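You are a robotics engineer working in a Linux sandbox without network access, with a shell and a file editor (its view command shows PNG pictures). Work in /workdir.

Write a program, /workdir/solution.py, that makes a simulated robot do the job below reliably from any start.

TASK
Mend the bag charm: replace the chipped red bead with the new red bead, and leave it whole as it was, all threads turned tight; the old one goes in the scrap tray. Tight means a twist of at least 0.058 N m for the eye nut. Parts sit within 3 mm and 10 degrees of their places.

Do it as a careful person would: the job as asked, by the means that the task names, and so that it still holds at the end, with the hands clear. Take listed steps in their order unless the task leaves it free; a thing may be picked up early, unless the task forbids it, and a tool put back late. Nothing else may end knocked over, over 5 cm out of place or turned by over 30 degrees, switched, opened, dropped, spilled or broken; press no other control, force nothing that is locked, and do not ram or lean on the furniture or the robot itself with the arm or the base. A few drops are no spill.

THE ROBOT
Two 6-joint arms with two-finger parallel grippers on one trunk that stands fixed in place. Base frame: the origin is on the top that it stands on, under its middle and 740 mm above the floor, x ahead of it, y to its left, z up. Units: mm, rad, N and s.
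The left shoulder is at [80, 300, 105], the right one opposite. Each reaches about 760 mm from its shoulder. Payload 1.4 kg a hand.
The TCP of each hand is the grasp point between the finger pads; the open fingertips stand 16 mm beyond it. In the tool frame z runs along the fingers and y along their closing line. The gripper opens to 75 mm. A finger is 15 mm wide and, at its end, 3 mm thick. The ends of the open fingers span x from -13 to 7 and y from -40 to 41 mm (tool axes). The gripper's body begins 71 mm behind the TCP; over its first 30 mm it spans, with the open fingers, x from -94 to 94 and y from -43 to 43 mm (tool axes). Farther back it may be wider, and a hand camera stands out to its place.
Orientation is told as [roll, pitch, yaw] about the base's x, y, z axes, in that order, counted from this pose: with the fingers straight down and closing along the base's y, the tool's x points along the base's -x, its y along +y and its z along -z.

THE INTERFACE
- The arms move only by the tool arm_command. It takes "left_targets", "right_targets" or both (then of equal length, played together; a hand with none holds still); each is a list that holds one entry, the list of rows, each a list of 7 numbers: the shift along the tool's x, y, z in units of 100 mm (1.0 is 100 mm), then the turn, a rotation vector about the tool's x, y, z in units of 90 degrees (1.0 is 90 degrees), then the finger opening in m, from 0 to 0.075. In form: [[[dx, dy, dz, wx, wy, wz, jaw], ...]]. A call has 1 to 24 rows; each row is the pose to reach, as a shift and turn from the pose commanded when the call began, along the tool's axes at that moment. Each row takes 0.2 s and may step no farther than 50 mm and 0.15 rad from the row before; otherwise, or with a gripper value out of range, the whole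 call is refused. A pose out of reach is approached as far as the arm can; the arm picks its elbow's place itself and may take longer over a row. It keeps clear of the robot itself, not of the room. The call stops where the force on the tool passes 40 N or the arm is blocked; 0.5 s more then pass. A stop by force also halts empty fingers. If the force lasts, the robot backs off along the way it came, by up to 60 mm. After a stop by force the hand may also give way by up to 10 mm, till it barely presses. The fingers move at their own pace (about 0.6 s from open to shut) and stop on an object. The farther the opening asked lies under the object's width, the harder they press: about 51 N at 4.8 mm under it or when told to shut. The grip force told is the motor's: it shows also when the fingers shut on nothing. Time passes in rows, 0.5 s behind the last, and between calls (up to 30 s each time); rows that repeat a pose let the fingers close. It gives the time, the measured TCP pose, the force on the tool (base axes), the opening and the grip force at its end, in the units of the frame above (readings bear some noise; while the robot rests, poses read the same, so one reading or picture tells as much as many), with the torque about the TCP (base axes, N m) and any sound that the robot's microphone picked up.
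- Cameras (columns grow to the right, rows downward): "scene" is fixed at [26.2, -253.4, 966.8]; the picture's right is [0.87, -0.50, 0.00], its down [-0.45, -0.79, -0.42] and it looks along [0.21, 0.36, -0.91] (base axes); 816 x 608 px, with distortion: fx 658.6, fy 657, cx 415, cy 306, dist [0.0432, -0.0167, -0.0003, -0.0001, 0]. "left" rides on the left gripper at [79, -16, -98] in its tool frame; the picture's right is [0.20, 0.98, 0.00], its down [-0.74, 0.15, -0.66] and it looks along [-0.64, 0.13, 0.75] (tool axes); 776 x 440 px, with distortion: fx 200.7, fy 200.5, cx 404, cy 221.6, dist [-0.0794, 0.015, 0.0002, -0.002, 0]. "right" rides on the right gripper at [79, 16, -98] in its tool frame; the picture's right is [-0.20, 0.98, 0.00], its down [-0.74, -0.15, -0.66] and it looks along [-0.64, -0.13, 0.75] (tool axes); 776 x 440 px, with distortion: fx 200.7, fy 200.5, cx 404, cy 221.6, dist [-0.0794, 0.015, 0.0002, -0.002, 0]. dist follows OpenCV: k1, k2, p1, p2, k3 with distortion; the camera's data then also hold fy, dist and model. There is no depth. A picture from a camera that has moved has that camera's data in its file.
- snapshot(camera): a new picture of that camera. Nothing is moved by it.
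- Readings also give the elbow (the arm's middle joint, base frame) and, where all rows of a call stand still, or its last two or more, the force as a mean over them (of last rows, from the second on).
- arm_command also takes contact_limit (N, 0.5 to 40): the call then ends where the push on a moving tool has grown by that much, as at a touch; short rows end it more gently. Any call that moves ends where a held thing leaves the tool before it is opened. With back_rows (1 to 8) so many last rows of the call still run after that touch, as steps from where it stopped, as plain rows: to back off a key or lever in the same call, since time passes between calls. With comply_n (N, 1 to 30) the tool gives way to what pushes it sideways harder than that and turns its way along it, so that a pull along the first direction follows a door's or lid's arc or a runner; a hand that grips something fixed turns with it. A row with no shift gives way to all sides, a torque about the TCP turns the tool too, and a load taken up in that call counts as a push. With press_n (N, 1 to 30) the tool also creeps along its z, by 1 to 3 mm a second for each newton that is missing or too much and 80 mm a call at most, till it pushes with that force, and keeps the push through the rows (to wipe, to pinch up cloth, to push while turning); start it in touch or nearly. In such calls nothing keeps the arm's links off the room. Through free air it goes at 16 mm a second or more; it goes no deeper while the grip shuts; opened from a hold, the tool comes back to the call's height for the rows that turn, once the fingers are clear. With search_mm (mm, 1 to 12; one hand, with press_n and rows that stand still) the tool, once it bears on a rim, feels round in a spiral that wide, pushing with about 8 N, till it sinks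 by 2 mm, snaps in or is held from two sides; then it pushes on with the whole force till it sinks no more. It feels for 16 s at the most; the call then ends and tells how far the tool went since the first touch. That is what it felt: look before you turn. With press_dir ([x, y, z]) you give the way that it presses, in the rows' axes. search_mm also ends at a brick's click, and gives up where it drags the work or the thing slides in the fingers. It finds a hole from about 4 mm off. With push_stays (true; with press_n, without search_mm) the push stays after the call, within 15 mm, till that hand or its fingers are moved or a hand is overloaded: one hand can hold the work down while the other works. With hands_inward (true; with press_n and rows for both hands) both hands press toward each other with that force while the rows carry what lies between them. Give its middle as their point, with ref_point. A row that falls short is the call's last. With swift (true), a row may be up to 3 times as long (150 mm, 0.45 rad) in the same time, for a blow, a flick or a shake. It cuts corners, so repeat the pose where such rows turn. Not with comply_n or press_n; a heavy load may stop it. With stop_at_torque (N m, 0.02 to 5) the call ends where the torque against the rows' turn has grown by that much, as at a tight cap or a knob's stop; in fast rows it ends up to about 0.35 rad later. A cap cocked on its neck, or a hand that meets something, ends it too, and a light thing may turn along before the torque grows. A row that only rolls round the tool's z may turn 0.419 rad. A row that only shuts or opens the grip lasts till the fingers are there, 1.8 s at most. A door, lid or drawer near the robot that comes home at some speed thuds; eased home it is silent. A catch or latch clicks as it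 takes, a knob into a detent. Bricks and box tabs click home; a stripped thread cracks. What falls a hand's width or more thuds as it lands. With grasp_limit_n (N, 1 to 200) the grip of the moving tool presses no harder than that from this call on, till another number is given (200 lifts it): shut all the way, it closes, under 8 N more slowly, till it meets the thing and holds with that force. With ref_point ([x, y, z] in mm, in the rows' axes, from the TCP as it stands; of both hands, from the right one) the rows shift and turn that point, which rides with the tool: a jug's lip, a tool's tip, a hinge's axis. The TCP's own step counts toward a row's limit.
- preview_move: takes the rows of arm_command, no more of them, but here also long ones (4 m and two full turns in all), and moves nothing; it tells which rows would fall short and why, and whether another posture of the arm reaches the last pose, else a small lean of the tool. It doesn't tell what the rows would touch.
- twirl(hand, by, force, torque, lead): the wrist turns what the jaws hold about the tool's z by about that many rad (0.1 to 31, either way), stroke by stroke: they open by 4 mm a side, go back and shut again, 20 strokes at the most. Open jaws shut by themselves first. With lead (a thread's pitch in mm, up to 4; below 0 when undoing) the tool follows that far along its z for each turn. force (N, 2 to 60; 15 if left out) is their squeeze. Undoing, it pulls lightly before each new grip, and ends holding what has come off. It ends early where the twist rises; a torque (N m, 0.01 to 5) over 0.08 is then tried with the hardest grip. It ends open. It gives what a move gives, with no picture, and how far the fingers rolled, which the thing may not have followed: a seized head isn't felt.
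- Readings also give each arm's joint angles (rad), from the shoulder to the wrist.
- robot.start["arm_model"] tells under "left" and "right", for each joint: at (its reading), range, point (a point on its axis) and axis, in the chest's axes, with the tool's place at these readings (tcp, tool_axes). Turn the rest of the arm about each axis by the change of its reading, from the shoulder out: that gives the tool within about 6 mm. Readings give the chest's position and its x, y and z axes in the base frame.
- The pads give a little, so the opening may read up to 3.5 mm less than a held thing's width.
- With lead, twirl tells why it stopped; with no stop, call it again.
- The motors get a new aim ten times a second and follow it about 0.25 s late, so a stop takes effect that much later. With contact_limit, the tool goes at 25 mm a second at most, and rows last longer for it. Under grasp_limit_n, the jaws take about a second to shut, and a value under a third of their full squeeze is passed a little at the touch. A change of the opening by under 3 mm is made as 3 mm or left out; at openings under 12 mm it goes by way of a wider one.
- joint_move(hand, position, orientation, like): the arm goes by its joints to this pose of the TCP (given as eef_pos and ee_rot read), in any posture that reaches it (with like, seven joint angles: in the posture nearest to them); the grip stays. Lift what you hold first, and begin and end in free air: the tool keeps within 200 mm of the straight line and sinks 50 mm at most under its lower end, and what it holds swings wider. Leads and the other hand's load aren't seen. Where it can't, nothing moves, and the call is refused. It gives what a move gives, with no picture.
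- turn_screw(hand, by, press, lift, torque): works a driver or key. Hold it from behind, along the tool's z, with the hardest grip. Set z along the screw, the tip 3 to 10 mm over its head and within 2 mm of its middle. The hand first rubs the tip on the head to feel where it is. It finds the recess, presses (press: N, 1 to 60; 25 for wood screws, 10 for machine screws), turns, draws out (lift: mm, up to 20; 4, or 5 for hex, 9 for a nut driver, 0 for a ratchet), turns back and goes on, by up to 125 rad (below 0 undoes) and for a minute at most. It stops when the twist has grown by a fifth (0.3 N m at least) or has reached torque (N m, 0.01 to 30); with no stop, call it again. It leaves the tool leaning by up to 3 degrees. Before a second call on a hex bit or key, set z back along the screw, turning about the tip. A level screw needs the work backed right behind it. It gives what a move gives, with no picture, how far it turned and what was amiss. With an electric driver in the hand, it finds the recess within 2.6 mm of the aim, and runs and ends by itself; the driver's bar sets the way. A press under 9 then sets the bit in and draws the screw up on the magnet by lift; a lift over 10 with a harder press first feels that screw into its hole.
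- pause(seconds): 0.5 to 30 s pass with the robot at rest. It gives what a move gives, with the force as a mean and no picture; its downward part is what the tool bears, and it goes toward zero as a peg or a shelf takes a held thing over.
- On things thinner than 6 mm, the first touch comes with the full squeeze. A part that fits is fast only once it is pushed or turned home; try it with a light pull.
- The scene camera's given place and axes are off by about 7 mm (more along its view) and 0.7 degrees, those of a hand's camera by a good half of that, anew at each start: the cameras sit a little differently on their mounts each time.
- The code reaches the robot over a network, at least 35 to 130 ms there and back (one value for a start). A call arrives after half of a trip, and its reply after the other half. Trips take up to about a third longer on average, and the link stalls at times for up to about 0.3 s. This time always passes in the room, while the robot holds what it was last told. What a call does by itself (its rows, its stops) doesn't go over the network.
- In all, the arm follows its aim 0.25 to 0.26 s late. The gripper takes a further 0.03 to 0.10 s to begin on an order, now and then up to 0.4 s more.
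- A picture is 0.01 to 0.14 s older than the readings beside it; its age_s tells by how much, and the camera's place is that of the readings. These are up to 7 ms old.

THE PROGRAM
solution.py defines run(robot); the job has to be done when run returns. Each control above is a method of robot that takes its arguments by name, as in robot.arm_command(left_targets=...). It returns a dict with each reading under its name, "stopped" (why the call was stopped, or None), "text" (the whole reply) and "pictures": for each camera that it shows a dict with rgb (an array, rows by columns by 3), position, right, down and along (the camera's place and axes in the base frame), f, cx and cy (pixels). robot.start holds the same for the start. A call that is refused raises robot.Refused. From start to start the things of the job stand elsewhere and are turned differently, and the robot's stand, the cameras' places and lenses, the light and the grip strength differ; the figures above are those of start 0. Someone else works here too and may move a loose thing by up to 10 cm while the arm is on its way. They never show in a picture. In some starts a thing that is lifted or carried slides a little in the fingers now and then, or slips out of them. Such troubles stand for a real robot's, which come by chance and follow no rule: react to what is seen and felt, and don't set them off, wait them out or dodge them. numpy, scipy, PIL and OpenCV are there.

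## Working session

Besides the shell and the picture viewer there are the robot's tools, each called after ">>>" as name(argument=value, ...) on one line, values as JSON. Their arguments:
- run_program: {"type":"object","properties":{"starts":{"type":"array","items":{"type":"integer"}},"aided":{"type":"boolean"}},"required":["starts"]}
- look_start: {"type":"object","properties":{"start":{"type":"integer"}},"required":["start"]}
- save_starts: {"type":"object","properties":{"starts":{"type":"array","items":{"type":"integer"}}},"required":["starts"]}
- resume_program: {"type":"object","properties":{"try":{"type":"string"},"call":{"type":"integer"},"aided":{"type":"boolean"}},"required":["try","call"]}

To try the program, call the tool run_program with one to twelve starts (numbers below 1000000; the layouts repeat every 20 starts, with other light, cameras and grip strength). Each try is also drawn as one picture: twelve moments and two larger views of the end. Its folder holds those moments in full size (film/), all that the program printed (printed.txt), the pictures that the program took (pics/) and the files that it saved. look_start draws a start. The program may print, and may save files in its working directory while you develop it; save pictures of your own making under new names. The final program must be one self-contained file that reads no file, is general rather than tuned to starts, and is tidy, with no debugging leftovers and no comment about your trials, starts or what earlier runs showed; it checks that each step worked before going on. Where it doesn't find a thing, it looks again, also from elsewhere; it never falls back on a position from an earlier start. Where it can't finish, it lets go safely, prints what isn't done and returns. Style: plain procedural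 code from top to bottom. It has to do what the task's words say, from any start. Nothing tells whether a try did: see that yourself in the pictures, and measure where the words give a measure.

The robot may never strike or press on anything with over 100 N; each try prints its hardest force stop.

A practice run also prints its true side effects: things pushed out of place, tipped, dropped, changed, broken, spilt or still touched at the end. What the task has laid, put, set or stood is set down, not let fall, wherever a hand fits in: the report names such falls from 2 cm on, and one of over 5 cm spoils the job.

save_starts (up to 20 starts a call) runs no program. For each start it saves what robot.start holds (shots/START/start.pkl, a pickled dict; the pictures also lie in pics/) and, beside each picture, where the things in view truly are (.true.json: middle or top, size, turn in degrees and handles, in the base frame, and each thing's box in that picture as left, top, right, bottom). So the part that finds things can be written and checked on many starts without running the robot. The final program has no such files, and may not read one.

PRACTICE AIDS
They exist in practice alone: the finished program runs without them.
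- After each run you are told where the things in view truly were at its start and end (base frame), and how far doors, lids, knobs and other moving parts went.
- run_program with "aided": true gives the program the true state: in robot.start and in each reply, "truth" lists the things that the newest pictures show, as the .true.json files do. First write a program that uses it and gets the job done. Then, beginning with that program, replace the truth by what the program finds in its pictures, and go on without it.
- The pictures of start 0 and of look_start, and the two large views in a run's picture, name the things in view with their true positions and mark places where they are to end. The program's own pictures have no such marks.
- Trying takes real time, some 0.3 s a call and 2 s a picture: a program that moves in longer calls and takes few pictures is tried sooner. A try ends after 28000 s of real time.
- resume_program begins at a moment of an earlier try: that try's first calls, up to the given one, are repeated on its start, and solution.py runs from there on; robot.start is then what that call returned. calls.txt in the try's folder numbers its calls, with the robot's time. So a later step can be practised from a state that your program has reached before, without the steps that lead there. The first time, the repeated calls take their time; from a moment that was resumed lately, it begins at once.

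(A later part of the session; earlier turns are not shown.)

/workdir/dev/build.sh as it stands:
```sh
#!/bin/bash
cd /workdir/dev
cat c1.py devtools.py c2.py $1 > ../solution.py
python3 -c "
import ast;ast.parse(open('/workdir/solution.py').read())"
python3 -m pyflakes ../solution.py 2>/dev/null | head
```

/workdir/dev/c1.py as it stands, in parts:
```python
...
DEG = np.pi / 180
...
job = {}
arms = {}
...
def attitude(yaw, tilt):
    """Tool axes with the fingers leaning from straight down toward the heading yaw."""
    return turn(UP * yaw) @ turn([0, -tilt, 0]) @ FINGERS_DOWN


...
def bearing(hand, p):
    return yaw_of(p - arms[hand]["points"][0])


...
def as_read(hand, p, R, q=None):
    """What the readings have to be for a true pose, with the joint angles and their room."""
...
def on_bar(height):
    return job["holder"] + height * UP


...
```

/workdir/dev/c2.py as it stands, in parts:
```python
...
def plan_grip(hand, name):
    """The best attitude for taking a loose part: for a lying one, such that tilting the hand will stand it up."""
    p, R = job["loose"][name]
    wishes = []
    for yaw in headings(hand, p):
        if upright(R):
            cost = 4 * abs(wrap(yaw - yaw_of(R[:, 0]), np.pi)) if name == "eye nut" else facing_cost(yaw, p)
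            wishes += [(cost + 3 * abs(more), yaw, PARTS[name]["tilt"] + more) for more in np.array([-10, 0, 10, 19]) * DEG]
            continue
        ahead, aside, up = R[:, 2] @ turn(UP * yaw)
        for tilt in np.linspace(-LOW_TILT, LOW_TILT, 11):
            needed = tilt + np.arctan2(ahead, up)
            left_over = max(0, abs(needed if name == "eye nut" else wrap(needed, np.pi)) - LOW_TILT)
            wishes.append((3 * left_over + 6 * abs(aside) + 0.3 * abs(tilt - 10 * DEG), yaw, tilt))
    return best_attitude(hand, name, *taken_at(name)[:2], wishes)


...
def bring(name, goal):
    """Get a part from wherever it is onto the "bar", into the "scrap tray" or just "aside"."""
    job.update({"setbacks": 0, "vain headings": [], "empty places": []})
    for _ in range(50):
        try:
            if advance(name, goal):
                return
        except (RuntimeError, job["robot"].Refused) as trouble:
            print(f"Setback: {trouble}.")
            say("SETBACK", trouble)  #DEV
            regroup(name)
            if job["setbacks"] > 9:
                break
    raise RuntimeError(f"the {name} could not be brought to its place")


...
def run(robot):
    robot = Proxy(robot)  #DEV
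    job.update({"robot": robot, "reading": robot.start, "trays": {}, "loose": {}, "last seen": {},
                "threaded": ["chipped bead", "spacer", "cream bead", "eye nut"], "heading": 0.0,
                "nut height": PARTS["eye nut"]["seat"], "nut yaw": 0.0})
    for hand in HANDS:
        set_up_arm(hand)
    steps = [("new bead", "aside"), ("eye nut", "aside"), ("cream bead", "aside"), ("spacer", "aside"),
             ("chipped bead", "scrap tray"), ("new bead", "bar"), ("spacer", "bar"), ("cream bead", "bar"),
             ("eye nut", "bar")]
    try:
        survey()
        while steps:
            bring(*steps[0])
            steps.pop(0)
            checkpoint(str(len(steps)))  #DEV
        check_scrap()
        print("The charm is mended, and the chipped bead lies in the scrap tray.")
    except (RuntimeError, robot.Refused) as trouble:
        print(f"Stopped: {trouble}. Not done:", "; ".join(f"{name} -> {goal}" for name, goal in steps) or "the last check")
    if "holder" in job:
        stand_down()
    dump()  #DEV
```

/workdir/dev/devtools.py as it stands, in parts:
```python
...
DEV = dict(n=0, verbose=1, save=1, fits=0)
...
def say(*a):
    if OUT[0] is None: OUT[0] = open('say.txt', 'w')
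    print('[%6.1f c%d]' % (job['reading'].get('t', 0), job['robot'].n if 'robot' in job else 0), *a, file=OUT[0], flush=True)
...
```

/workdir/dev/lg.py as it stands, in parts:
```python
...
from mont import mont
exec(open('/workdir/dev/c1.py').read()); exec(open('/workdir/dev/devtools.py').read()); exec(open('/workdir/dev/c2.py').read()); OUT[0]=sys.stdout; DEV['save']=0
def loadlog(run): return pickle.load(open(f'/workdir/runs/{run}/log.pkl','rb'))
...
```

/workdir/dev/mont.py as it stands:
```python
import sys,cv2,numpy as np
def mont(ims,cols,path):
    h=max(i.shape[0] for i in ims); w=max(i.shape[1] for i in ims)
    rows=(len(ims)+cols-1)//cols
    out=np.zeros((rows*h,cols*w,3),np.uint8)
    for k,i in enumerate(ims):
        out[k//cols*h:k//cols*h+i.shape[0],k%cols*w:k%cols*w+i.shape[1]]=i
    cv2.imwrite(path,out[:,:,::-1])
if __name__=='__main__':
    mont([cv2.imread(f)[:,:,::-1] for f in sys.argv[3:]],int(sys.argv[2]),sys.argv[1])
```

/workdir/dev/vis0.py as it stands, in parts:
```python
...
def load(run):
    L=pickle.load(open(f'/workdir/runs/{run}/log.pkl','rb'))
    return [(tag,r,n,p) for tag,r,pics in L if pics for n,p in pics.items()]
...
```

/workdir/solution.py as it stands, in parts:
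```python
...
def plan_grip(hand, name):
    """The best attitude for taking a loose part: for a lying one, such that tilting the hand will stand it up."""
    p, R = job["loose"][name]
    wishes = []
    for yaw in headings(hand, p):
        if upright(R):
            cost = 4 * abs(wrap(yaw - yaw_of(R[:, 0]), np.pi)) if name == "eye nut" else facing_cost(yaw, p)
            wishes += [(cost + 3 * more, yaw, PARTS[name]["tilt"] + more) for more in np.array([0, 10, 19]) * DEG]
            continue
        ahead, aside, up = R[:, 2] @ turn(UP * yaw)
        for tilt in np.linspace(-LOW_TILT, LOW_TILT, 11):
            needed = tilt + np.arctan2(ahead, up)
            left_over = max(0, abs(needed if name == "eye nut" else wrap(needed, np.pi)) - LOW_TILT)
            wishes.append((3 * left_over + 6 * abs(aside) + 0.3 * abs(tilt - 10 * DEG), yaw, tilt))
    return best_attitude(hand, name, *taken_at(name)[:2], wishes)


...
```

```bash
cd /workdir/dev && cat > t1.py <<'EOF'
from lg import *
import lg
j,a,_=pickle.load(open('/workdir/runs/026_start63/state_249.pkl','rb'))
job.update(j); arms.update(a)
class Rb: n=0
job['robot']=Rb
lg.in_reach=lambda *a: True
print(job['holder'], job['trays'], arms['left']['points'][0])
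for off in ([14.5,85.7,5.4],[14.5,84,5.4],[14.5,80,5.4],[14.5,108,8],[-33,150,8],[-58,150,5],[60,84,5],[36,182,8]):
    job['loose']['spacer']=(job['holder']+off,np.eye(3)); job['vain headings']=[]
    print(off,end=' '); plan_grip('left','spacer')
H=job['holder'].copy()
for hx in (205,255):
  for hy in (0,150):
    job['holder']=np.array([hx,hy,0.])
    print(hx,hy,[(hand,t,round(as_read(hand,on_bar(175),attitude(bearing(hand,job['holder']),t*DEG))[3]/DEG)) for hand,t in (('left',6),('left',10),('left',20),('right',18),('right',28))])
EOF
python3 t1.py
```

```text
[262. 102.   0.] {'sorting tray': (array([286., 297.,   0.]), np.float64(0.03490658503988659)), 'scrap tray': (array([ 298., -150.,    0.]), np.float64(0.03490658503988659))} [ 60.2 300.1  63.9]
[14.5, 85.7, 5.4] [ 311.6 c0] ATTITUDE left spacer -91 30 2.2 2.6
[14.5, 84, 5.4] [ 311.6 c0] ATTITUDE left spacer -84 30 2.2 2.0
[14.5, 80, 5.4] [ 311.6 c0] ATTITUDE left spacer -85 30 0.0 0.9
[14.5, 108, 8] [ 311.6 c0] ATTITUDE left spacer -87 20 3.2 2.8
[-33, 150, 8] [ 311.6 c0] ATTITUDE left spacer 0 20 0.0 0.7
[-58, 150, 5] [ 311.6 c0] ATTITUDE left spacer -2 20 2.0 3.1
[60, 84, 5] [ 311.6 c0] ATTITUDE left spacer -80 20 0.8 1.0
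[36, 182, 8] [ 311.6 c0] ATTITUDE left spacer -44 20 0.0 0.5
205 0 [('left', 6, 3), ('left', 10, 8), ('left', 20, 21), ('right', 18, 16), ('right', 28, 29)]
205 150 [('left', 6, 6), ('left', 10, 9), ('left', 20, 17), ('right', 18, -57), ('right', 28, 19)]
255 0 [('left', 6, 1), ('left', 10, 6), ('left', 20, 20), ('right', 18, 16), ('right', 28, 29)]
255 150 [('left', 6, 6), ('left', 10, 10), ('left', 20, 19), ('right', 18, -57), ('right', 28, 16)]
```

```bash
cd /workdir/dev && python3 - <<'EOF'
s=open('/workdir/dev/c2.py').read()
s=s.replace("for more in np.array([-10, 0, 10, 19]) * DEG]","for more in np.array([0, 10, 19]) * DEG]").replace("(cost + 3 * abs(more), yaw","(cost + 3 * more, yaw")
s=s.replace("""        except (RuntimeError, job["robot"].Refused) as trouble:
            print(f"Setback: {trouble}.")
            say("SETBACK", trouble)  #DEV
""","""        except Exception as trouble:
            print(f"Setback: {trouble}.")
            dev_trouble(trouble)  #DEV
""")
s=s.replace("""        except (RuntimeError, job["robot"].Refused) as trouble:
            print(f"While""","""        except Exception as trouble:
            dev_trouble(trouble)  #DEV
            print(f"While""")
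s=s.replace("""    except (RuntimeError, robot.Refused) as trouble:
""","""    except Exception as trouble:
        dev_trouble(trouble)  #DEV
""")
open('/workdir/dev/c2.py','w').write(s)
open('/workdir/dev/devtools.py','a').write('''
def dev_trouble(t):
    import traceback
    say('SETBACK', t)
    if not isinstance(t, RuntimeError): print('UNEXPECTED', traceback.format_exc()); say('UNEXPECTED', traceback.format_exc())
''')
EOF
bash build.sh; grep -n "except" c1.py c2.py
```

```text
c2.py:980:        except Exception as trouble:
c2.py:999:        except Exception as trouble:
c2.py:1031:    except Exception as trouble:
```

>>> run_program(starts=[70,71,72,73,74,75,76,77,78,79,80,81])

```text
start 70: the program ran to its end; ended at 569 s after 380 calls; force stops 0; side effects: none; picture: runs/027_start70/film.png
truly, at the start (base frame, mm): wooden bead middle [255.0, 150.0, 50.0], turned -90.0 degrees; turquoise bead middle [255.0, 150.0, 69.0], turned -90.0 degrees; brass spacer bead middle [255.0, 150.0, 83.0], turned -90.0 degrees; red bead middle [208.0, 19.0, 16.0], turned -115.0 degrees; brass spacer bead middle [255.0, 150.0, 115.0], turned -90.0 degrees; cream bead middle [255.0, 150.0, 128.0], turned -90.0 degrees; eye nut middle [255.0, 150.0, 152.0], turned -90.0 degrees; chipped red bead middle [255.0, 150.0, 99.0], turned -90.0 degrees; charm scrap top [280.0, -110.0, 4.0], turned -90.0 degrees; bead sorting tray middle [285.0, 345.0, 5.0], turned -90.0 degrees; charm bar middle [255.0, 150.0, 80.0], turned -90.0 degrees; scrap tray middle [280.0, -110.0, 9.0], turned -90.0 degrees; leaflet middle [627.0, 150.0, 203.0], turned -90.0 degrees; new bead tray middle [208.0, 19.0, 5.0], turned -115.0 degrees
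truly, at the end (base frame, mm): wooden bead middle [255.0, 150.0, 50.0], turned -89.0 degrees; turquoise bead middle [255.0, 150.0, 69.0], turned -89.0 degrees; brass spacer bead middle [255.0, 150.0, 83.0], turned -89.0 degrees; red bead middle [255.0, 150.0, 99.0], turned -122.0 degrees; brass spacer bead middle [255.0, 150.0, 115.0], turned -87.0 degrees; cream bead middle [255.0, 150.0, 128.0], turned -90.0 degrees; eye nut middle [255.0, 150.0, 152.0], turned -67.0 degrees; chipped red bead middle [283.0, -101.0, 16.0], turned -64.0 degrees; charm scrap top [280.0, -110.0, 4.0], turned -90.0 degrees; bead sorting tray middle [285.0, 345.0, 5.0], turned -90.0 degrees; charm bar middle [255.0, 150.0, 80.0], turned -92.0 degrees; scrap tray middle [280.0, -110.0, 9.0], turned -90.0 degrees; new bead tray middle [208.0, 19.0, 5.0], turned -115.0 degrees; leaflet middle [627.0, 150.0, 203.0], turned -90.0 degrees
The eye nut is down on its seat and took a twist of 0.22 N m.
The charm is mended, and the chipped bead lies in the scrap tray.

start 71: the program ran to its end; ended at 537 s after 387 calls; force stops 0; side effects: none; picture: runs/027_start71/film.png
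truly, at the start (base frame, mm): wooden bead middle [255.0, 50.0, 50.0], turned -90.0 degrees; turquoise bead middle [255.0, 50.0, 69.0], turned -90.0 degrees; brass spacer bead middle [255.0, 50.0, 83.0], turned -90.0 degrees; red bead middle [215.0, -86.0, 16.0], turned -86.0 degrees; brass spacer bead middle [255.0, 50.0, 115.0], turned -90.0 degrees; cream bead middle [255.0, 50.0, 128.0], turned -90.0 degrees; eye nut middle [255.0, 50.0, 152.0], turned -90.0 degrees; chipped red bead middle [255.0, 50.0, 99.0], turned -90.0 degrees; charm scrap top [280.0, -210.0, 4.0], turned -90.0 degrees; bead sorting tray middle [285.0, 245.0, 5.0], turned -90.0 degrees; scrap tray middle [280.0, -210.0, 9.0], turned -90.0 degrees; charm bar middle [255.0, 50.0, 80.0], turned -90.0 degrees; new bead tray middle [215.0, -86.0, 5.0], turned -86.0 degrees; leaflet middle [623.0, 69.0, 203.0], turned -90.0 degrees
truly, at the end (base frame, mm): wooden bead middle [255.0, 50.0, 50.0], turned -92.0 degrees; turquoise bead middle [255.0, 50.0, 69.0], turned -92.0 degrees; brass spacer bead middle [255.0, 50.0, 83.0], turned -92.0 degrees; red bead middle [255.0, 50.0, 99.0], turned -108.0 degrees; brass spacer bead middle [255.0, 50.0, 115.0], turned -85.0 degrees; cream bead middle [255.0, 50.0, 128.0], turned -86.0 degrees; eye nut middle [255.0, 50.0, 152.0], turned -86.0 degrees; chipped red bead middle [285.0, -206.0, 16.0], turned -83.0 degrees; charm scrap top [280.0, -210.0, 4.0], turned -90.0 degrees; bead sorting tray middle [286.0, 245.0, 5.0], turned -90.0 degrees; scrap tray middle [280.0, -210.0, 9.0], turned -90.0 degrees; new bead tray middle [215.0, -86.0, 5.0], turned -86.0 degrees; charm bar middle [255.0, 50.0, 80.0], turned -92.0 degrees; leaflet middle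 [623.0, 69.0, 203.0], turned -90.0 degrees
The eye nut is down on its seat and took a twist of 0.15 N m.
The charm is mended, and the chipped bead lies in the scrap tray.

start 72: the program ran to its end; ended at 572 s after 403 calls; force stops 0; side effects: none; picture: runs/027_start72/film.png
truly, at the start (base frame, mm): wooden bead middle [255.0, 50.0, 50.0], turned -90.0 degrees; turquoise bead middle [255.0, 50.0, 69.0], turned -90.0 degrees; brass spacer bead middle [255.0, 50.0, 83.0], turned -90.0 degrees; red bead middle [329.0, -69.0, 16.0], turned -86.0 degrees; brass spacer bead middle [255.0, 50.0, 115.0], turned -90.0 degrees; cream bead middle [255.0, 50.0, 128.0], turned -90.0 degrees; eye nut middle [255.0, 50.0, 152.0], turned -90.0 degrees; chipped red bead middle [255.0, 50.0, 99.0], turned -90.0 degrees; charm scrap top [280.0, -210.0, 4.0], turned -90.0 degrees; bead sorting tray middle [285.0, 245.0, 5.0], turned -90.0 degrees; scrap tray middle [280.0, -210.0, 9.0], turned -90.0 degrees; new bead tray middle [329.0, -69.0, 5.0], turned -86.0 degrees; charm bar middle [255.0, 50.0, 80.0], turned -90.0 degrees; leaflet middle [627.0, 50.0, 203.0], turned -90.0 degrees
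truly, at the end (base frame, mm): wooden bead middle [255.0, 50.0, 50.0], turned -91.0 degrees; turquoise bead middle [255.0, 50.0, 69.0], turned -91.0 degrees; brass spacer bead middle [255.0, 50.0, 83.0], turned -91.0 degrees; red bead middle [255.0, 50.0, 99.0], turned -109.0 degrees; brass spacer bead middle [255.0, 50.0, 115.0], turned -86.0 degrees; cream bead middle [255.0, 50.0, 128.0], turned -89.0 degrees; eye nut middle [255.0, 50.0, 152.0], turned -84.0 degrees; chipped red bead middle [287.0, -205.0, 16.0], turned -80.0 degrees; charm scrap top [280.0, -210.0, 4.0], turned -90.0 degrees; bead sorting tray middle [288.0, 245.0, 5.0], turned -90.0 degrees; scrap tray middle [280.0, -210.0, 9.0], turned -90.0 degrees; charm bar middle [255.0, 50.0, 80.0], turned -91.0 degrees; new bead tray middle [328.0, -69.0, 5.0], turned -86.0 degrees; leaflet middle [627.0, 50.0, 203.0], turned -90.0 degrees
The eye nut is down on its seat and took a twist of 0.11 N m.
The charm is mended, and the chipped bead lies in the scrap tray.

start 73: the program ran to its end; ended at 551 s after 400 calls; force stops 0; side effects: none; picture: runs/027_start73/film.png
truly, at the start (base frame, mm): wooden bead middle [255.0, 0.0, 50.0], turned -90.0 degrees; turquoise bead middle [255.0, 0.0, 69.0], turned -90.0 degrees; brass spacer bead middle [255.0, 0.0, 83.0], turned -90.0 degrees; red bead middle [308.0, -134.0, 16.0], turned -71.0 degrees; brass spacer bead middle [255.0, 0.0, 115.0], turned -90.0 degrees; cream bead middle [255.0, 0.0, 128.0], turned -90.0 degrees; eye nut middle [255.0, 0.0, 152.0], turned -90.0 degrees; chipped red bead middle [255.0, 0.0, 99.0], turned -90.0 degrees; charm scrap top [280.0, -260.0, 4.0], turned -90.0 degrees; scrap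 tray middle [280.0, -260.0, 9.0], turned -90.0 degrees; bead sorting tray middle [285.0, 195.0, 5.0], turned -90.0 degrees; new bead tray middle [308.0, -134.0, 5.0], turned -71.0 degrees; charm bar middle [255.0, 0.0, 80.0], turned -90.0 degrees; leaflet middle [627.0, 0.0, 203.0], turned -90.0 degrees
truly, at the end (base frame, mm): wooden bead middle [255.0, -1.0, 50.0], turned -91.0 degrees; turquoise bead middle [255.0, -1.0, 69.0], turned -91.0 degrees; brass spacer bead middle [255.0, -1.0, 83.0], turned -91.0 degrees; red bead middle [255.0, 0.0, 99.0], turned -99.0 degrees; brass spacer bead middle [255.0, -1.0, 115.0], turned -87.0 degrees; cream bead middle [255.0, 0.0, 128.0], turned -92.0 degrees; eye nut middle [255.0, 0.0, 152.0], turned -88.0 degrees; chipped red bead middle [286.0, -256.0, 16.0], turned -91.0 degrees; charm scrap top [280.0, -260.0, 4.0], turned -90.0 degrees; scrap tray middle [280.0, -260.0, 9.0], turned -90.0 degrees; bead sorting tray middle [285.0, 195.0, 5.0], turned -90.0 degrees; new bead tray middle [308.0, -134.0, 5.0], turned -71.0 degrees; charm bar middle [255.0, 0.0, 80.0], turned -92.0 degrees
The eye nut is down on its seat and took a twist of 0.09 N m.
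The charm is mended, and the chipped bead lies in the scrap tray.

start 74: the program ran to its end; ended at 565 s after 402 calls; force stops 0; side effects: none; picture: runs/027_start74/film.png
truly, at the start (base frame, mm): wooden bead middle [205.0, 100.0, 50.0], turned -90.0 degrees; turquoise bead middle [205.0, 100.0, 69.0], turned -90.0 degrees; brass spacer bead middle [205.0, 100.0, 83.0], turned -90.0 degrees; red bead middle [208.0, -42.0, 16.0], turned -106.0 degrees; brass spacer bead middle [205.0, 100.0, 115.0], turned -90.0 degrees; cream bead middle [205.0, 100.0, 128.0], turned -90.0 degrees; eye nut middle [205.0, 100.0, 152.0], turned -90.0 degrees; chipped red bead middle [205.0, 100.0, 99.0], turned -90.0 degrees; charm scrap top [230.0, -160.0, 4.0], turned -90.0 degrees; bead sorting tray middle [235.0, 295.0, 5.0], turned -90.0 degrees; scrap tray middle [230.0, -160.0, 9.0], turned -90.0 degrees; leaflet middle [570.0, 117.0, 203.0], turned -89.0 degrees; charm bar middle [205.0, 100.0, 80.0], turned -90.0 degrees; new bead tray middle [208.0, -42.0, 5.0], turned -106.0 degrees
truly, at the end (base frame, mm): wooden bead middle [206.0, 99.0, 50.0], turned -87.0 degrees; turquoise bead middle [206.0, 99.0, 69.0], turned -87.0 degrees; brass spacer bead middle [206.0, 100.0, 83.0], turned -87.0 degrees; red bead middle [206.0, 100.0, 99.0], turned -143.0 degrees; brass spacer bead middle [206.0, 100.0, 115.0], turned -89.0 degrees; cream bead middle [206.0, 100.0, 128.0], turned -91.0 degrees; eye nut middle [205.0, 100.0, 152.0], turned -86.0 degrees; chipped red bead middle [234.0, -154.0, 16.0], turned -73.0 degrees; charm scrap top [230.0, -160.0, 4.0], turned -90.0 degrees; bead sorting tray middle [237.0, 297.0, 5.0],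 turned -90.0 degrees; scrap tray middle [230.0, -160.0, 9.0], turned -90.0 degrees; charm bar middle [205.0, 100.0, 80.0], turned -91.0 degrees; leaflet middle [570.0, 117.0, 203.0], turned -89.0 degrees; new bead tray middle [208.0, -42.0, 5.0], turned -106.0 degrees
The eye nut is down on its seat and took a twist of 0.12 N m.
The charm is mended, and the chipped bead lies in the scrap tray.

start 75: the program ran to its end; ended at 566 s after 414 calls; force stops 0; side effects: none; picture: runs/027_start75/film.png
truly, at the start (base frame, mm): wooden bead middle [255.0, 100.0, 50.0], turned -90.0 degrees; turquoise bead middle [255.0, 100.0, 69.0], turned -90.0 degrees; brass spacer bead middle [255.0, 100.0, 83.0], turned -90.0 degrees; red bead middle [335.0, -26.0, 16.0], turned -106.0 degrees; brass spacer bead middle [255.0, 100.0, 115.0], turned -90.0 degrees; cream bead middle [255.0, 100.0, 128.0], turned -90.0 degrees; eye nut middle [255.0, 100.0, 152.0], turned -90.0 degrees; chipped red bead middle [255.0, 100.0, 99.0], turned -90.0 degrees; charm scrap top [280.0, -160.0, 4.0], turned -90.0 degrees; bead sorting tray middle [285.0, 295.0, 5.0], turned -90.0 degrees; scrap tray middle [280.0, -160.0, 9.0], turned -90.0 degrees; charm bar middle [255.0, 100.0, 80.0], turned -90.0 degrees; leaflet middle [616.0, 91.0, 203.0], turned -90.0 degrees; new bead tray middle [335.0, -26.0, 5.0], turned -106.0 degrees
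truly, at the end (base frame, mm): wooden bead middle [255.0, 100.0, 50.0], turned -87.0 degrees; turquoise bead middle [255.0, 100.0, 69.0], turned -87.0 degrees; brass spacer bead middle [255.0, 100.0, 83.0], turned -87.0 degrees; red bead middle [255.0, 100.0, 99.0], turned -138.0 degrees; brass spacer bead middle [255.0, 100.0, 115.0], turned -86.0 degrees; cream bead middle [255.0, 100.0, 128.0], turned -86.0 degrees; eye nut middle [255.0, 100.0, 152.0], turned -71.0 degrees; chipped red bead middle [287.0, -153.0, 16.0], turned -70.0 degrees; charm scrap top [280.0, -160.0, 4.0], turned -90.0 degrees; bead sorting tray middle [285.0, 295.0, 5.0], turned -90.0 degrees; scrap tray middle [280.0, -160.0, 9.0], turned -90.0 degrees; charm bar middle [255.0, 100.0, 80.0], turned -92.0 degrees; new bead tray middle [335.0, -26.0, 5.0], turned -106.0 degrees; leaflet middle [616.0, 91.0, 203.0], turned -90.0 degrees
The eye nut is down on its seat and took a twist of 0.17 N m.
The charm is mended, and the chipped bead lies in the scrap tray.

start 76: the program ran to its end; ended at 553 s after 405 calls; force stops 0; side effects: none; picture: runs/027_start76/film.png
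truly, at the start (base frame, mm): wooden bead middle [255.0, 50.0, 50.0], turned -90.0 degrees; turquoise bead middle [255.0, 50.0, 69.0], turned -90.0 degrees; brass spacer bead middle [255.0, 50.0, 83.0], turned -90.0 degrees; red bead middle [289.0, -72.0, 16.0], turned -71.0 degrees; brass spacer bead middle [255.0, 50.0, 115.0], turned -90.0 degrees; cream bead middle [255.0, 50.0, 128.0], turned -90.0 degrees; eye nut middle [255.0, 50.0, 152.0], turned -90.0 degrees; chipped red bead middle [255.0, 50.0, 99.0], turned -90.0 degrees; charm scrap top [280.0, -210.0, 4.0], turned -90.0 degrees; bead sorting tray middle [285.0, 245.0, 5.0], turned -90.0 degrees; scrap tray middle [280.0, -210.0, 9.0], turned -90.0 degrees; new bead tray middle [289.0, -72.0, 5.0], turned -71.0 degrees; charm bar middle [255.0, 50.0, 80.0], turned -90.0 degrees; leaflet middle [627.0, 50.0, 203.0], turned -90.0 degrees
truly, at the end (base frame, mm): wooden bead middle [255.0, 50.0, 50.0], turned -92.0 degrees; turquoise bead middle [255.0, 50.0, 69.0], turned -92.0 degrees; brass spacer bead middle [255.0, 50.0, 83.0], turned -92.0 degrees; red bead middle [255.0, 50.0, 99.0], turned -110.0 degrees; brass spacer bead middle [255.0, 50.0, 115.0], turned -89.0 degrees; cream bead middle [255.0, 50.0, 128.0], turned -89.0 degrees; eye nut middle [255.0, 50.0, 152.0], turned -83.0 degrees; chipped red bead middle [287.0, -204.0, 16.0], turned -78.0 degrees; charm scrap top [280.0, -210.0, 4.0], turned -90.0 degrees; bead sorting tray middle [285.0, 245.0, 5.0], turned -90.0 degrees; scrap tray middle [280.0, -210.0, 9.0], turned -90.0 degrees; new bead tray middle [289.0, -72.0, 5.0], turned -71.0 degrees; charm bar middle [255.0, 50.0, 80.0], turned -91.0 degrees; leaflet middle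 [627.0, 50.0, 203.0], turned -90.0 degrees
The eye nut is down on its seat and took a twist of 0.17 N m.
The charm is mended, and the chipped bead lies in the scrap tray.

start 77: the program ran to its end; ended at 551 s after 403 calls; force stops 0; side effects: none; picture: runs/027_start77/film.png
truly, at the start (base frame, mm): wooden bead middle [255.0, 50.0, 50.0], turned -90.0 degrees; turquoise bead middle [255.0, 50.0, 69.0], turned -90.0 degrees; red bead middle [201.0, -84.0, 16.0], turned -83.0 degrees; brass spacer bead middle [255.0, 50.0, 115.0], turned -90.0 degrees; cream bead middle [255.0, 50.0, 128.0], turned -90.0 degrees; eye nut middle [255.0, 50.0, 152.0], turned -90.0 degrees; chipped red bead middle [255.0, 50.0, 99.0], turned -90.0 degrees; charm scrap top [280.0, -210.0, 4.0], turned -90.0 degrees; bead sorting tray middle [285.0, 245.0, 5.0], turned -90.0 degrees; scrap tray middle [280.0, -210.0, 9.0], turned -90.0 degrees; leaflet middle [621.0, 143.0, 203.0], turned -91.0 degrees; charm bar middle [255.0, 50.0, 80.0], turned -90.0 degrees; new bead tray middle [201.0, -84.0, 5.0], turned -83.0 degrees
truly, at the end (base frame, mm): wooden bead middle [255.0, 50.0, 50.0], turned -93.0 degrees; turquoise bead middle [255.0, 49.0, 69.0], turned -93.0 degrees; brass spacer bead middle [255.0, 49.0, 83.0], turned -93.0 degrees; red bead middle [255.0, 50.0, 99.0], turned -106.0 degrees; brass spacer bead middle [255.0, 50.0, 115.0], turned -92.0 degrees; cream bead middle [255.0, 50.0, 128.0], turned -93.0 degrees; eye nut middle [255.0, 50.0, 152.0], turned -85.0 degrees; chipped red bead middle [286.0, -202.0, 16.0], turned -76.0 degrees; charm scrap top [280.0, -210.0, 4.0], turned -90.0 degrees; bead sorting tray middle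 [285.0, 245.0, 5.0], turned -90.0 degrees; scrap tray middle [280.0, -210.0, 9.0], turned -90.0 degrees; new bead tray middle [201.0, -84.0, 5.0], turned -83.0 degrees; charm bar middle [255.0, 50.0, 80.0], turned -93.0 degrees; leaflet middle [621.0, 143.0, 203.0], turned -91.0 degrees
The eye nut is down on its seat and took a twist of 0.13 N m.
The charm is mended, and the chipped bead lies in the scrap tray.

start 78: the program ran to its end; ended at 580 s after 427 calls; force stops 0; side effects: none; picture: runs/027_start78/film.png
truly, at the start (base frame, mm): wooden bead middle [255.0, 50.0, 50.0], turned -90.0 degrees; turquoise bead middle [255.0, 50.0, 69.0], turned -90.0 degrees; brass spacer bead middle [255.0, 50.0, 83.0], turned -90.0 degrees; red bead middle [332.0, -89.0, 16.0], turned -105.0 degrees; brass spacer bead middle [255.0, 50.0, 115.0], turned -90.0 degrees; cream bead middle [255.0, 50.0, 128.0], turned -90.0 degrees; eye nut middle [255.0, 50.0, 152.0], turned -90.0 degrees; chipped red bead middle [255.0, 50.0, 99.0], turned -90.0 degrees; charm scrap top [280.0, -210.0, 4.0], turned -90.0 degrees; bead sorting tray middle [285.0, 245.0, 5.0], turned -90.0 degrees; scrap tray middle [280.0, -210.0, 9.0], turned -90.0 degrees; new bead tray middle [332.0, -89.0, 5.0], turned -105.0 degrees; charm bar middle [255.0, 50.0, 80.0], turned -90.0 degrees; leaflet middle [623.0, 91.0, 203.0], turned -90.0 degrees
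truly, at the end (base frame, mm): wooden bead middle [255.0, 50.0, 50.0], turned -86.0 degrees; turquoise bead middle [255.0, 50.0, 69.0], turned -86.0 degrees; brass spacer bead middle [255.0, 50.0, 83.0], turned -86.0 degrees; red bead middle [255.0, 50.0, 99.0], turned -138.0 degrees; brass spacer bead middle [255.0, 50.0, 115.0], turned -84.0 degrees; cream bead middle [255.0, 50.0, 128.0], turned -78.0 degrees; eye nut middle [255.0, 50.0, 152.0], turned -79.0 degrees; chipped red bead middle [287.0, -201.0, 16.0], turned -67.0 degrees; charm scrap top [280.0, -210.0, 4.0], turned -90.0 degrees; bead sorting tray middle [287.0, 246.0, 5.0], turned -90.0 degrees; scrap tray middle [280.0, -210.0, 9.0], turned -90.0 degrees; charm bar middle [255.0, 50.0, 80.0], turned -92.0 degrees; new bead tray middle [332.0, -88.0, 5.0], turned -105.0 degrees; leaflet middle [623.0, 91.0, 203.0], turned -90.0 degrees
The eye nut is down on its seat and took a twist of 0.12 N m.
The charm is mended, and the chipped bead lies in the scrap tray.

start 79: the program ran to its end; ended at 561 s after 416 calls; force stops 0; side effects: none; picture: runs/027_start79/film.png
truly, at the start (base frame, mm): wooden bead middle [255.0, 0.0, 50.0], turned -90.0 degrees; turquoise bead middle [255.0, 0.0, 69.0], turned -90.0 degrees; brass spacer bead middle [255.0, 0.0, 83.0], turned -90.0 degrees; red bead middle [282.0, -119.0, 16.0], turned -86.0 degrees; brass spacer bead middle [255.0, 0.0, 115.0], turned -90.0 degrees; cream bead middle [255.0, 0.0, 128.0], turned -90.0 degrees; eye nut middle [255.0, 0.0, 152.0], turned -90.0 degrees; chipped red bead middle [255.0, 0.0, 99.0], turned -90.0 degrees; charm scrap top [280.0, -260.0, 4.0], turned -90.0 degrees; scrap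 tray middle [280.0, -260.0, 9.0], turned -90.0 degrees; bead sorting tray middle [285.0, 195.0, 5.0], turned -90.0 degrees; new bead tray middle [282.0, -119.0, 5.0], turned -86.0 degrees; charm bar middle [255.0, 0.0, 80.0], turned -90.0 degrees; leaflet middle [627.0, 0.0, 203.0], turned -90.0 degrees
truly, at the end (base frame, mm): wooden bead middle [255.0, -1.0, 50.0], turned -96.0 degrees; turquoise bead middle [255.0, -1.0, 69.0], turned -96.0 degrees; brass spacer bead middle [255.0, -1.0, 83.0], turned -96.0 degrees; red bead middle [255.0, -1.0, 99.0], turned -114.0 degrees; brass spacer bead middle [255.0, -1.0, 115.0], turned -89.0 degrees; cream bead middle [255.0, -1.0, 128.0], turned -98.0 degrees; eye nut middle [255.0, 0.0, 152.0], turned -93.0 degrees; chipped red bead middle [286.0, -255.0, 16.0], turned -89.0 degrees; charm scrap top [280.0, -260.0, 4.0], turned -90.0 degrees; scrap tray middle [280.0, -260.0, 9.0], turned -90.0 degrees; bead sorting tray middle [285.0, 195.0, 5.0], turned -90.0 degrees; new bead tray middle [282.0, -119.0, 5.0], turned -86.0 degrees; charm bar middle [255.0, 0.0, 80.0], turned -91.0 degrees
The eye nut is down on its seat and took a twist of 0.10 N m.
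The charm is mended, and the chipped bead lies in the scrap tray.

start 80: the program ran to its end; ended at 578 s after 425 calls; force stops 0; side effects: none; picture: runs/027_start80/film.png
truly, at the start (base frame, mm): wooden bead middle [205.0, 100.0, 50.0], turned -90.0 degrees; turquoise bead middle [205.0, 100.0, 69.0], turned -90.0 degrees; brass spacer bead middle [205.0, 100.0, 83.0], turned -90.0 degrees; red bead middle [263.0, -41.0, 16.0], turned -116.0 degrees; brass spacer bead middle [205.0, 100.0, 115.0], turned -90.0 degrees; cream bead middle [205.0, 100.0, 128.0], turned -90.0 degrees; eye nut middle [205.0, 100.0, 152.0], turned -90.0 degrees; chipped red bead middle [205.0, 100.0, 99.0], turned -90.0 degrees; charm scrap top [230.0, -160.0, 4.0], turned -90.0 degrees; bead sorting tray middle [235.0, 295.0, 5.0], turned -90.0 degrees; scrap tray middle [230.0, -160.0, 9.0], turned -90.0 degrees; leaflet middle [577.0, 100.0, 203.0], turned -90.0 degrees; charm bar middle [205.0, 100.0, 80.0], turned -90.0 degrees; new bead tray middle [263.0, -41.0, 5.0], turned -116.0 degrees
truly, at the end (base frame, mm): wooden bead middle [205.0, 100.0, 50.0], turned -89.0 degrees; turquoise bead middle [205.0, 100.0, 69.0], turned -89.0 degrees; brass spacer bead middle [205.0, 100.0, 83.0], turned -89.0 degrees; red bead middle [205.0, 99.0, 99.0], turned -144.0 degrees; brass spacer bead middle [205.0, 99.0, 115.0], turned -88.0 degrees; cream bead middle [205.0, 100.0, 128.0], turned 179.0 degrees; eye nut middle [205.0, 100.0, 152.0], turned -95.0 degrees; chipped red bead middle [233.0, -154.0, 16.0], turned -83.0 degrees; charm scrap top [230.0, -160.0, 4.0], turned -90.0 degrees; bead sorting tray middle [235.0, 295.0, 5.0],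 turned -90.0 degrees; scrap tray middle [230.0, -160.0, 9.0], turned -90.0 degrees; charm bar middle [205.0, 100.0, 80.0], turned -92.0 degrees; new bead tray middle [263.0, -41.0, 5.0], turned -116.0 degrees; leaflet middle [577.0, 100.0, 203.0], turned -90.0 degrees
Setback: the cream bead is no longer where it was seen.
The eye nut is down on its seat and took a twist of 0.09 N m.
The charm is mended, and the chipped bead lies in the scrap tray.

start 81: the program ran to its end; ended at 548 s after 407 calls; force stops 0; side effects: none; picture: runs/027_start81/film.png
truly, at the start (base frame, mm): wooden bead middle [255.0, 50.0, 50.0], turned -90.0 degrees; turquoise bead middle [255.0, 50.0, 69.0], turned -90.0 degrees; brass spacer bead middle [255.0, 50.0, 83.0], turned -90.0 degrees; red bead middle [304.0, -63.0, 16.0], turned -71.0 degrees; brass spacer bead middle [255.0, 50.0, 115.0], turned -90.0 degrees; cream bead middle [255.0, 50.0, 128.0], turned -90.0 degrees; eye nut middle [255.0, 50.0, 152.0], turned -90.0 degrees; chipped red bead middle [255.0, 50.0, 99.0], turned -90.0 degrees; charm scrap top [280.0, -210.0, 4.0], turned -90.0 degrees; bead sorting tray middle [285.0, 245.0, 5.0], turned -90.0 degrees; scrap tray middle [280.0, -210.0, 9.0], turned -90.0 degrees; new bead tray middle [304.0, -63.0, 5.0], turned -71.0 degrees; charm bar middle [255.0, 50.0, 80.0], turned -90.0 degrees; leaflet middle [618.0, 51.0, 203.0], turned -90.0 degrees
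truly, at the end (base frame, mm): wooden bead middle [255.0, 50.0, 50.0], turned -92.0 degrees; turquoise bead middle [255.0, 50.0, 69.0], turned -92.0 degrees; brass spacer bead middle [255.0, 50.0, 83.0], turned -92.0 degrees; red bead middle [255.0, 50.0, 99.0], turned -112.0 degrees; brass spacer bead middle [255.0, 50.0, 115.0], turned -88.0 degrees; cream bead middle [255.0, 50.0, 128.0], turned -114.0 degrees; eye nut middle [255.0, 50.0, 152.0], turned -84.0 degrees; chipped red bead middle [284.0, -205.0, 16.0], turned -77.0 degrees; charm scrap top [280.0, -210.0, 4.0], turned -90.0 degrees; bead sorting tray middle [285.0, 245.0, 5.0], turned -90.0 degrees; scrap tray middle [280.0, -210.0, 9.0], turned -90.0 degrees; charm bar middle [255.0, 50.0, 80.0], turned -92.0 degrees; new bead tray middle [304.0, -63.0, 5.0], turned -71.0 degrees; leaflet middle [618.0, 51.0, 203.0], turned -90.0 degrees
The eye nut is down on its seat and took a twist of 0.13 N m.
The charm is mended, and the chipped bead lies in the scrap tray.
```

```bash
cd /workdir/runs && for s in 70 75 73 80; do echo "=== $s"; grep -E "turned|shut eye|NUT z|TEXT" 027_start$s/say.txt | (head -5; echo ...; tail -14) | cut -c1-230; done
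```

```text
=== 70
[  23.5 c15] NUT z 157.61 yaw 86 share 0.93
[  26.3 c17] NUT z 157.80 yaw 89 share 0.90
[  29.1 c19] NUT z 157.90 yaw 85 share 0.81
[  30.4 c21] NUT z 157.75 yaw 86 share 0.88
[  33.5 c24] shut eye nut l p [  0.4   4.3 168. ] yaw -94.7 tilt 28.4 F [0.5, -0.5, 0.9] T [0.05, -0.01, -0.01] w 2.7 51.1 
...
] yaw -62.7 tilt 28.2 F [1.9, 0.1, 1.2] T [-0.03, 0.04, -0.07] w 2.7 51.3 stopped in row 3 (left hand): the torque grew by the amount asked; the commanded pose is now the measured one
[ 556.9 c374] turned l p [ -1.9   4.2 168.8] yaw -69.8 tilt 28.3 F [-1.5, -1.2, 0.1] T [-0.04, 0.03, 0.26] w 2.7 50.6 
[ 557.9 c376] NUT z 157.91 yaw 109 share 0.88
=== 75
[  21.9 c15] NUT z 157.88 yaw 83 share 0.90
[  24.5 c17] NUT z 157.95 yaw 83 share 0.94
[  27.1 c19] NUT z 157.96 yaw 84 share 0.91
[  28.1 c21] NUT z 157.90 yaw 96 share 0.81
[  29.2 c22] shut eye nut l p [  0.7   5.2 168.6] yaw -96.2 tilt 27.9 F [0.6, 0.4, 0.6] T [0.0, 0.05, -0.04] w 2.9 49.8 
...
2 tilt 28.1 F [2.0, -1.1, 0.0] T [-0.02, -0.01, -0.02] w 2.8 49.7 stopped in row 3 (left hand): the torque grew by the amount asked; the commanded pose is now the measured one
[ 554.0 c408] turned l p [ -1.7   4.6 168.3] yaw -79.1 tilt 28.1 F [-1.4, -1.1, -0.3] T [0.0, 0.01, 0.21] w 2.8 49.8 
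[ 555.1 c410] NUT z 157.73 yaw 100 share 0.79
=== 73
[  21.2 c15] NUT z 157.89 yaw 89 share 0.89
[  23.7 c17] NUT z 157.88 yaw 87 share 0.98
[  26.3 c19] NUT z 157.16 yaw 89 share 0.85
[  27.7 c21] NUT z 157.42 yaw 86 share 0.81
[  29.8 c23] shut eye nut l p [ -0.1   3.7 168. ] yaw -90.5 tilt 28.1 F [2.1, -0.2, -0.5] T [-0.02, 0.01, -0.03] w 2.9 51.8 
...
5   2.3 170.2] yaw -84.4 tilt 28.1 F [1.5, -2.5, 0.7] T [-0.01, 0.03, -0.06] w 2.6 52.2 stopped in row 3 (left hand): the torque grew by the amount asked; the commanded pose is now the measured one
[ 539.5 c394] turned l p [  0.7   3.1 169.9] yaw -91.7 tilt 28.3 F [-4.1, 4.5, 0.4] T [-0.01, -0.09, 0.18] w 2.6 51.3 
[ 540.9 c396] NUT z 156.97 yaw 104 share 0.72
=== 80
[  22.2 c15] NUT z 157.73 yaw 92 share 0.97
[  24.9 c17] NUT z 157.62 yaw 92 share 0.92
[  27.5 c19] NUT z 157.29 yaw 93 share 0.90
[  28.9 c21] NUT z 157.28 yaw 90 share 0.84
[  30.9 c23] shut eye nut l p [ -0.8   5.2 168. ] yaw -87.0 tilt 28.0 F [0.5, -0.3, 0.1] T [-0.04, 0.03, -0.05] w 2.9 51.1 
...
9] yaw -87.8 tilt 28.3 F [2.6, -0.5, 2.0] T [0.0, 0.02, -0.1] w 2.9 51.0 stopped in row 3 (left hand): the torque grew by the amount asked; the commanded pose is now the measured one
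[ 565.3 c419] turned l p [  0.2   4.8 167.8] yaw -94.4 tilt 28.1 F [-1.9, 0.0, -3.1] T [0.0, -0.06, 0.17] w 2.9 51.0 
[ 566.3 c421] NUT z 157.59 yaw 86 share 0.83
```

```bash
cd /workdir && ls; ls shots | head -30; python3 -c "
import json,glob
f=sorted(glob.glob('shots/*/*.true.json')+glob.glob('shots/*/pics/*.true.json'))[0];print(f)
d=json.load(open(f))
for t in (d if isinstance(d,list) else d.get('things',d)): 
    if 'nut' in str(t) or 'bar' in str(t): print(t)
"
```

```text
dev
pics
runs
shots
solution.py
start0
0
1
10
11
12
13
14
15
16
17
18
19
2
3
4
5
6
7
8
9
shots/0/pics/000_left.true.json
{'name': 'eye nut', 'centre': [205.0, 100.0, 152.0], 'size': [21.0, 15.0, 32.0], 'yaw': -90.0, 'tilt': 0, 'foot_top_z': [136.0, 168.0]}
{'name': 'charm bar', 'centre': [205.0, 100.0, 80.0], 'size': [14.0, 14.0, 127.0], 'yaw': -90.0, 'tilt': 0, 'foot_top_z': [17.0, 144.0]}
```

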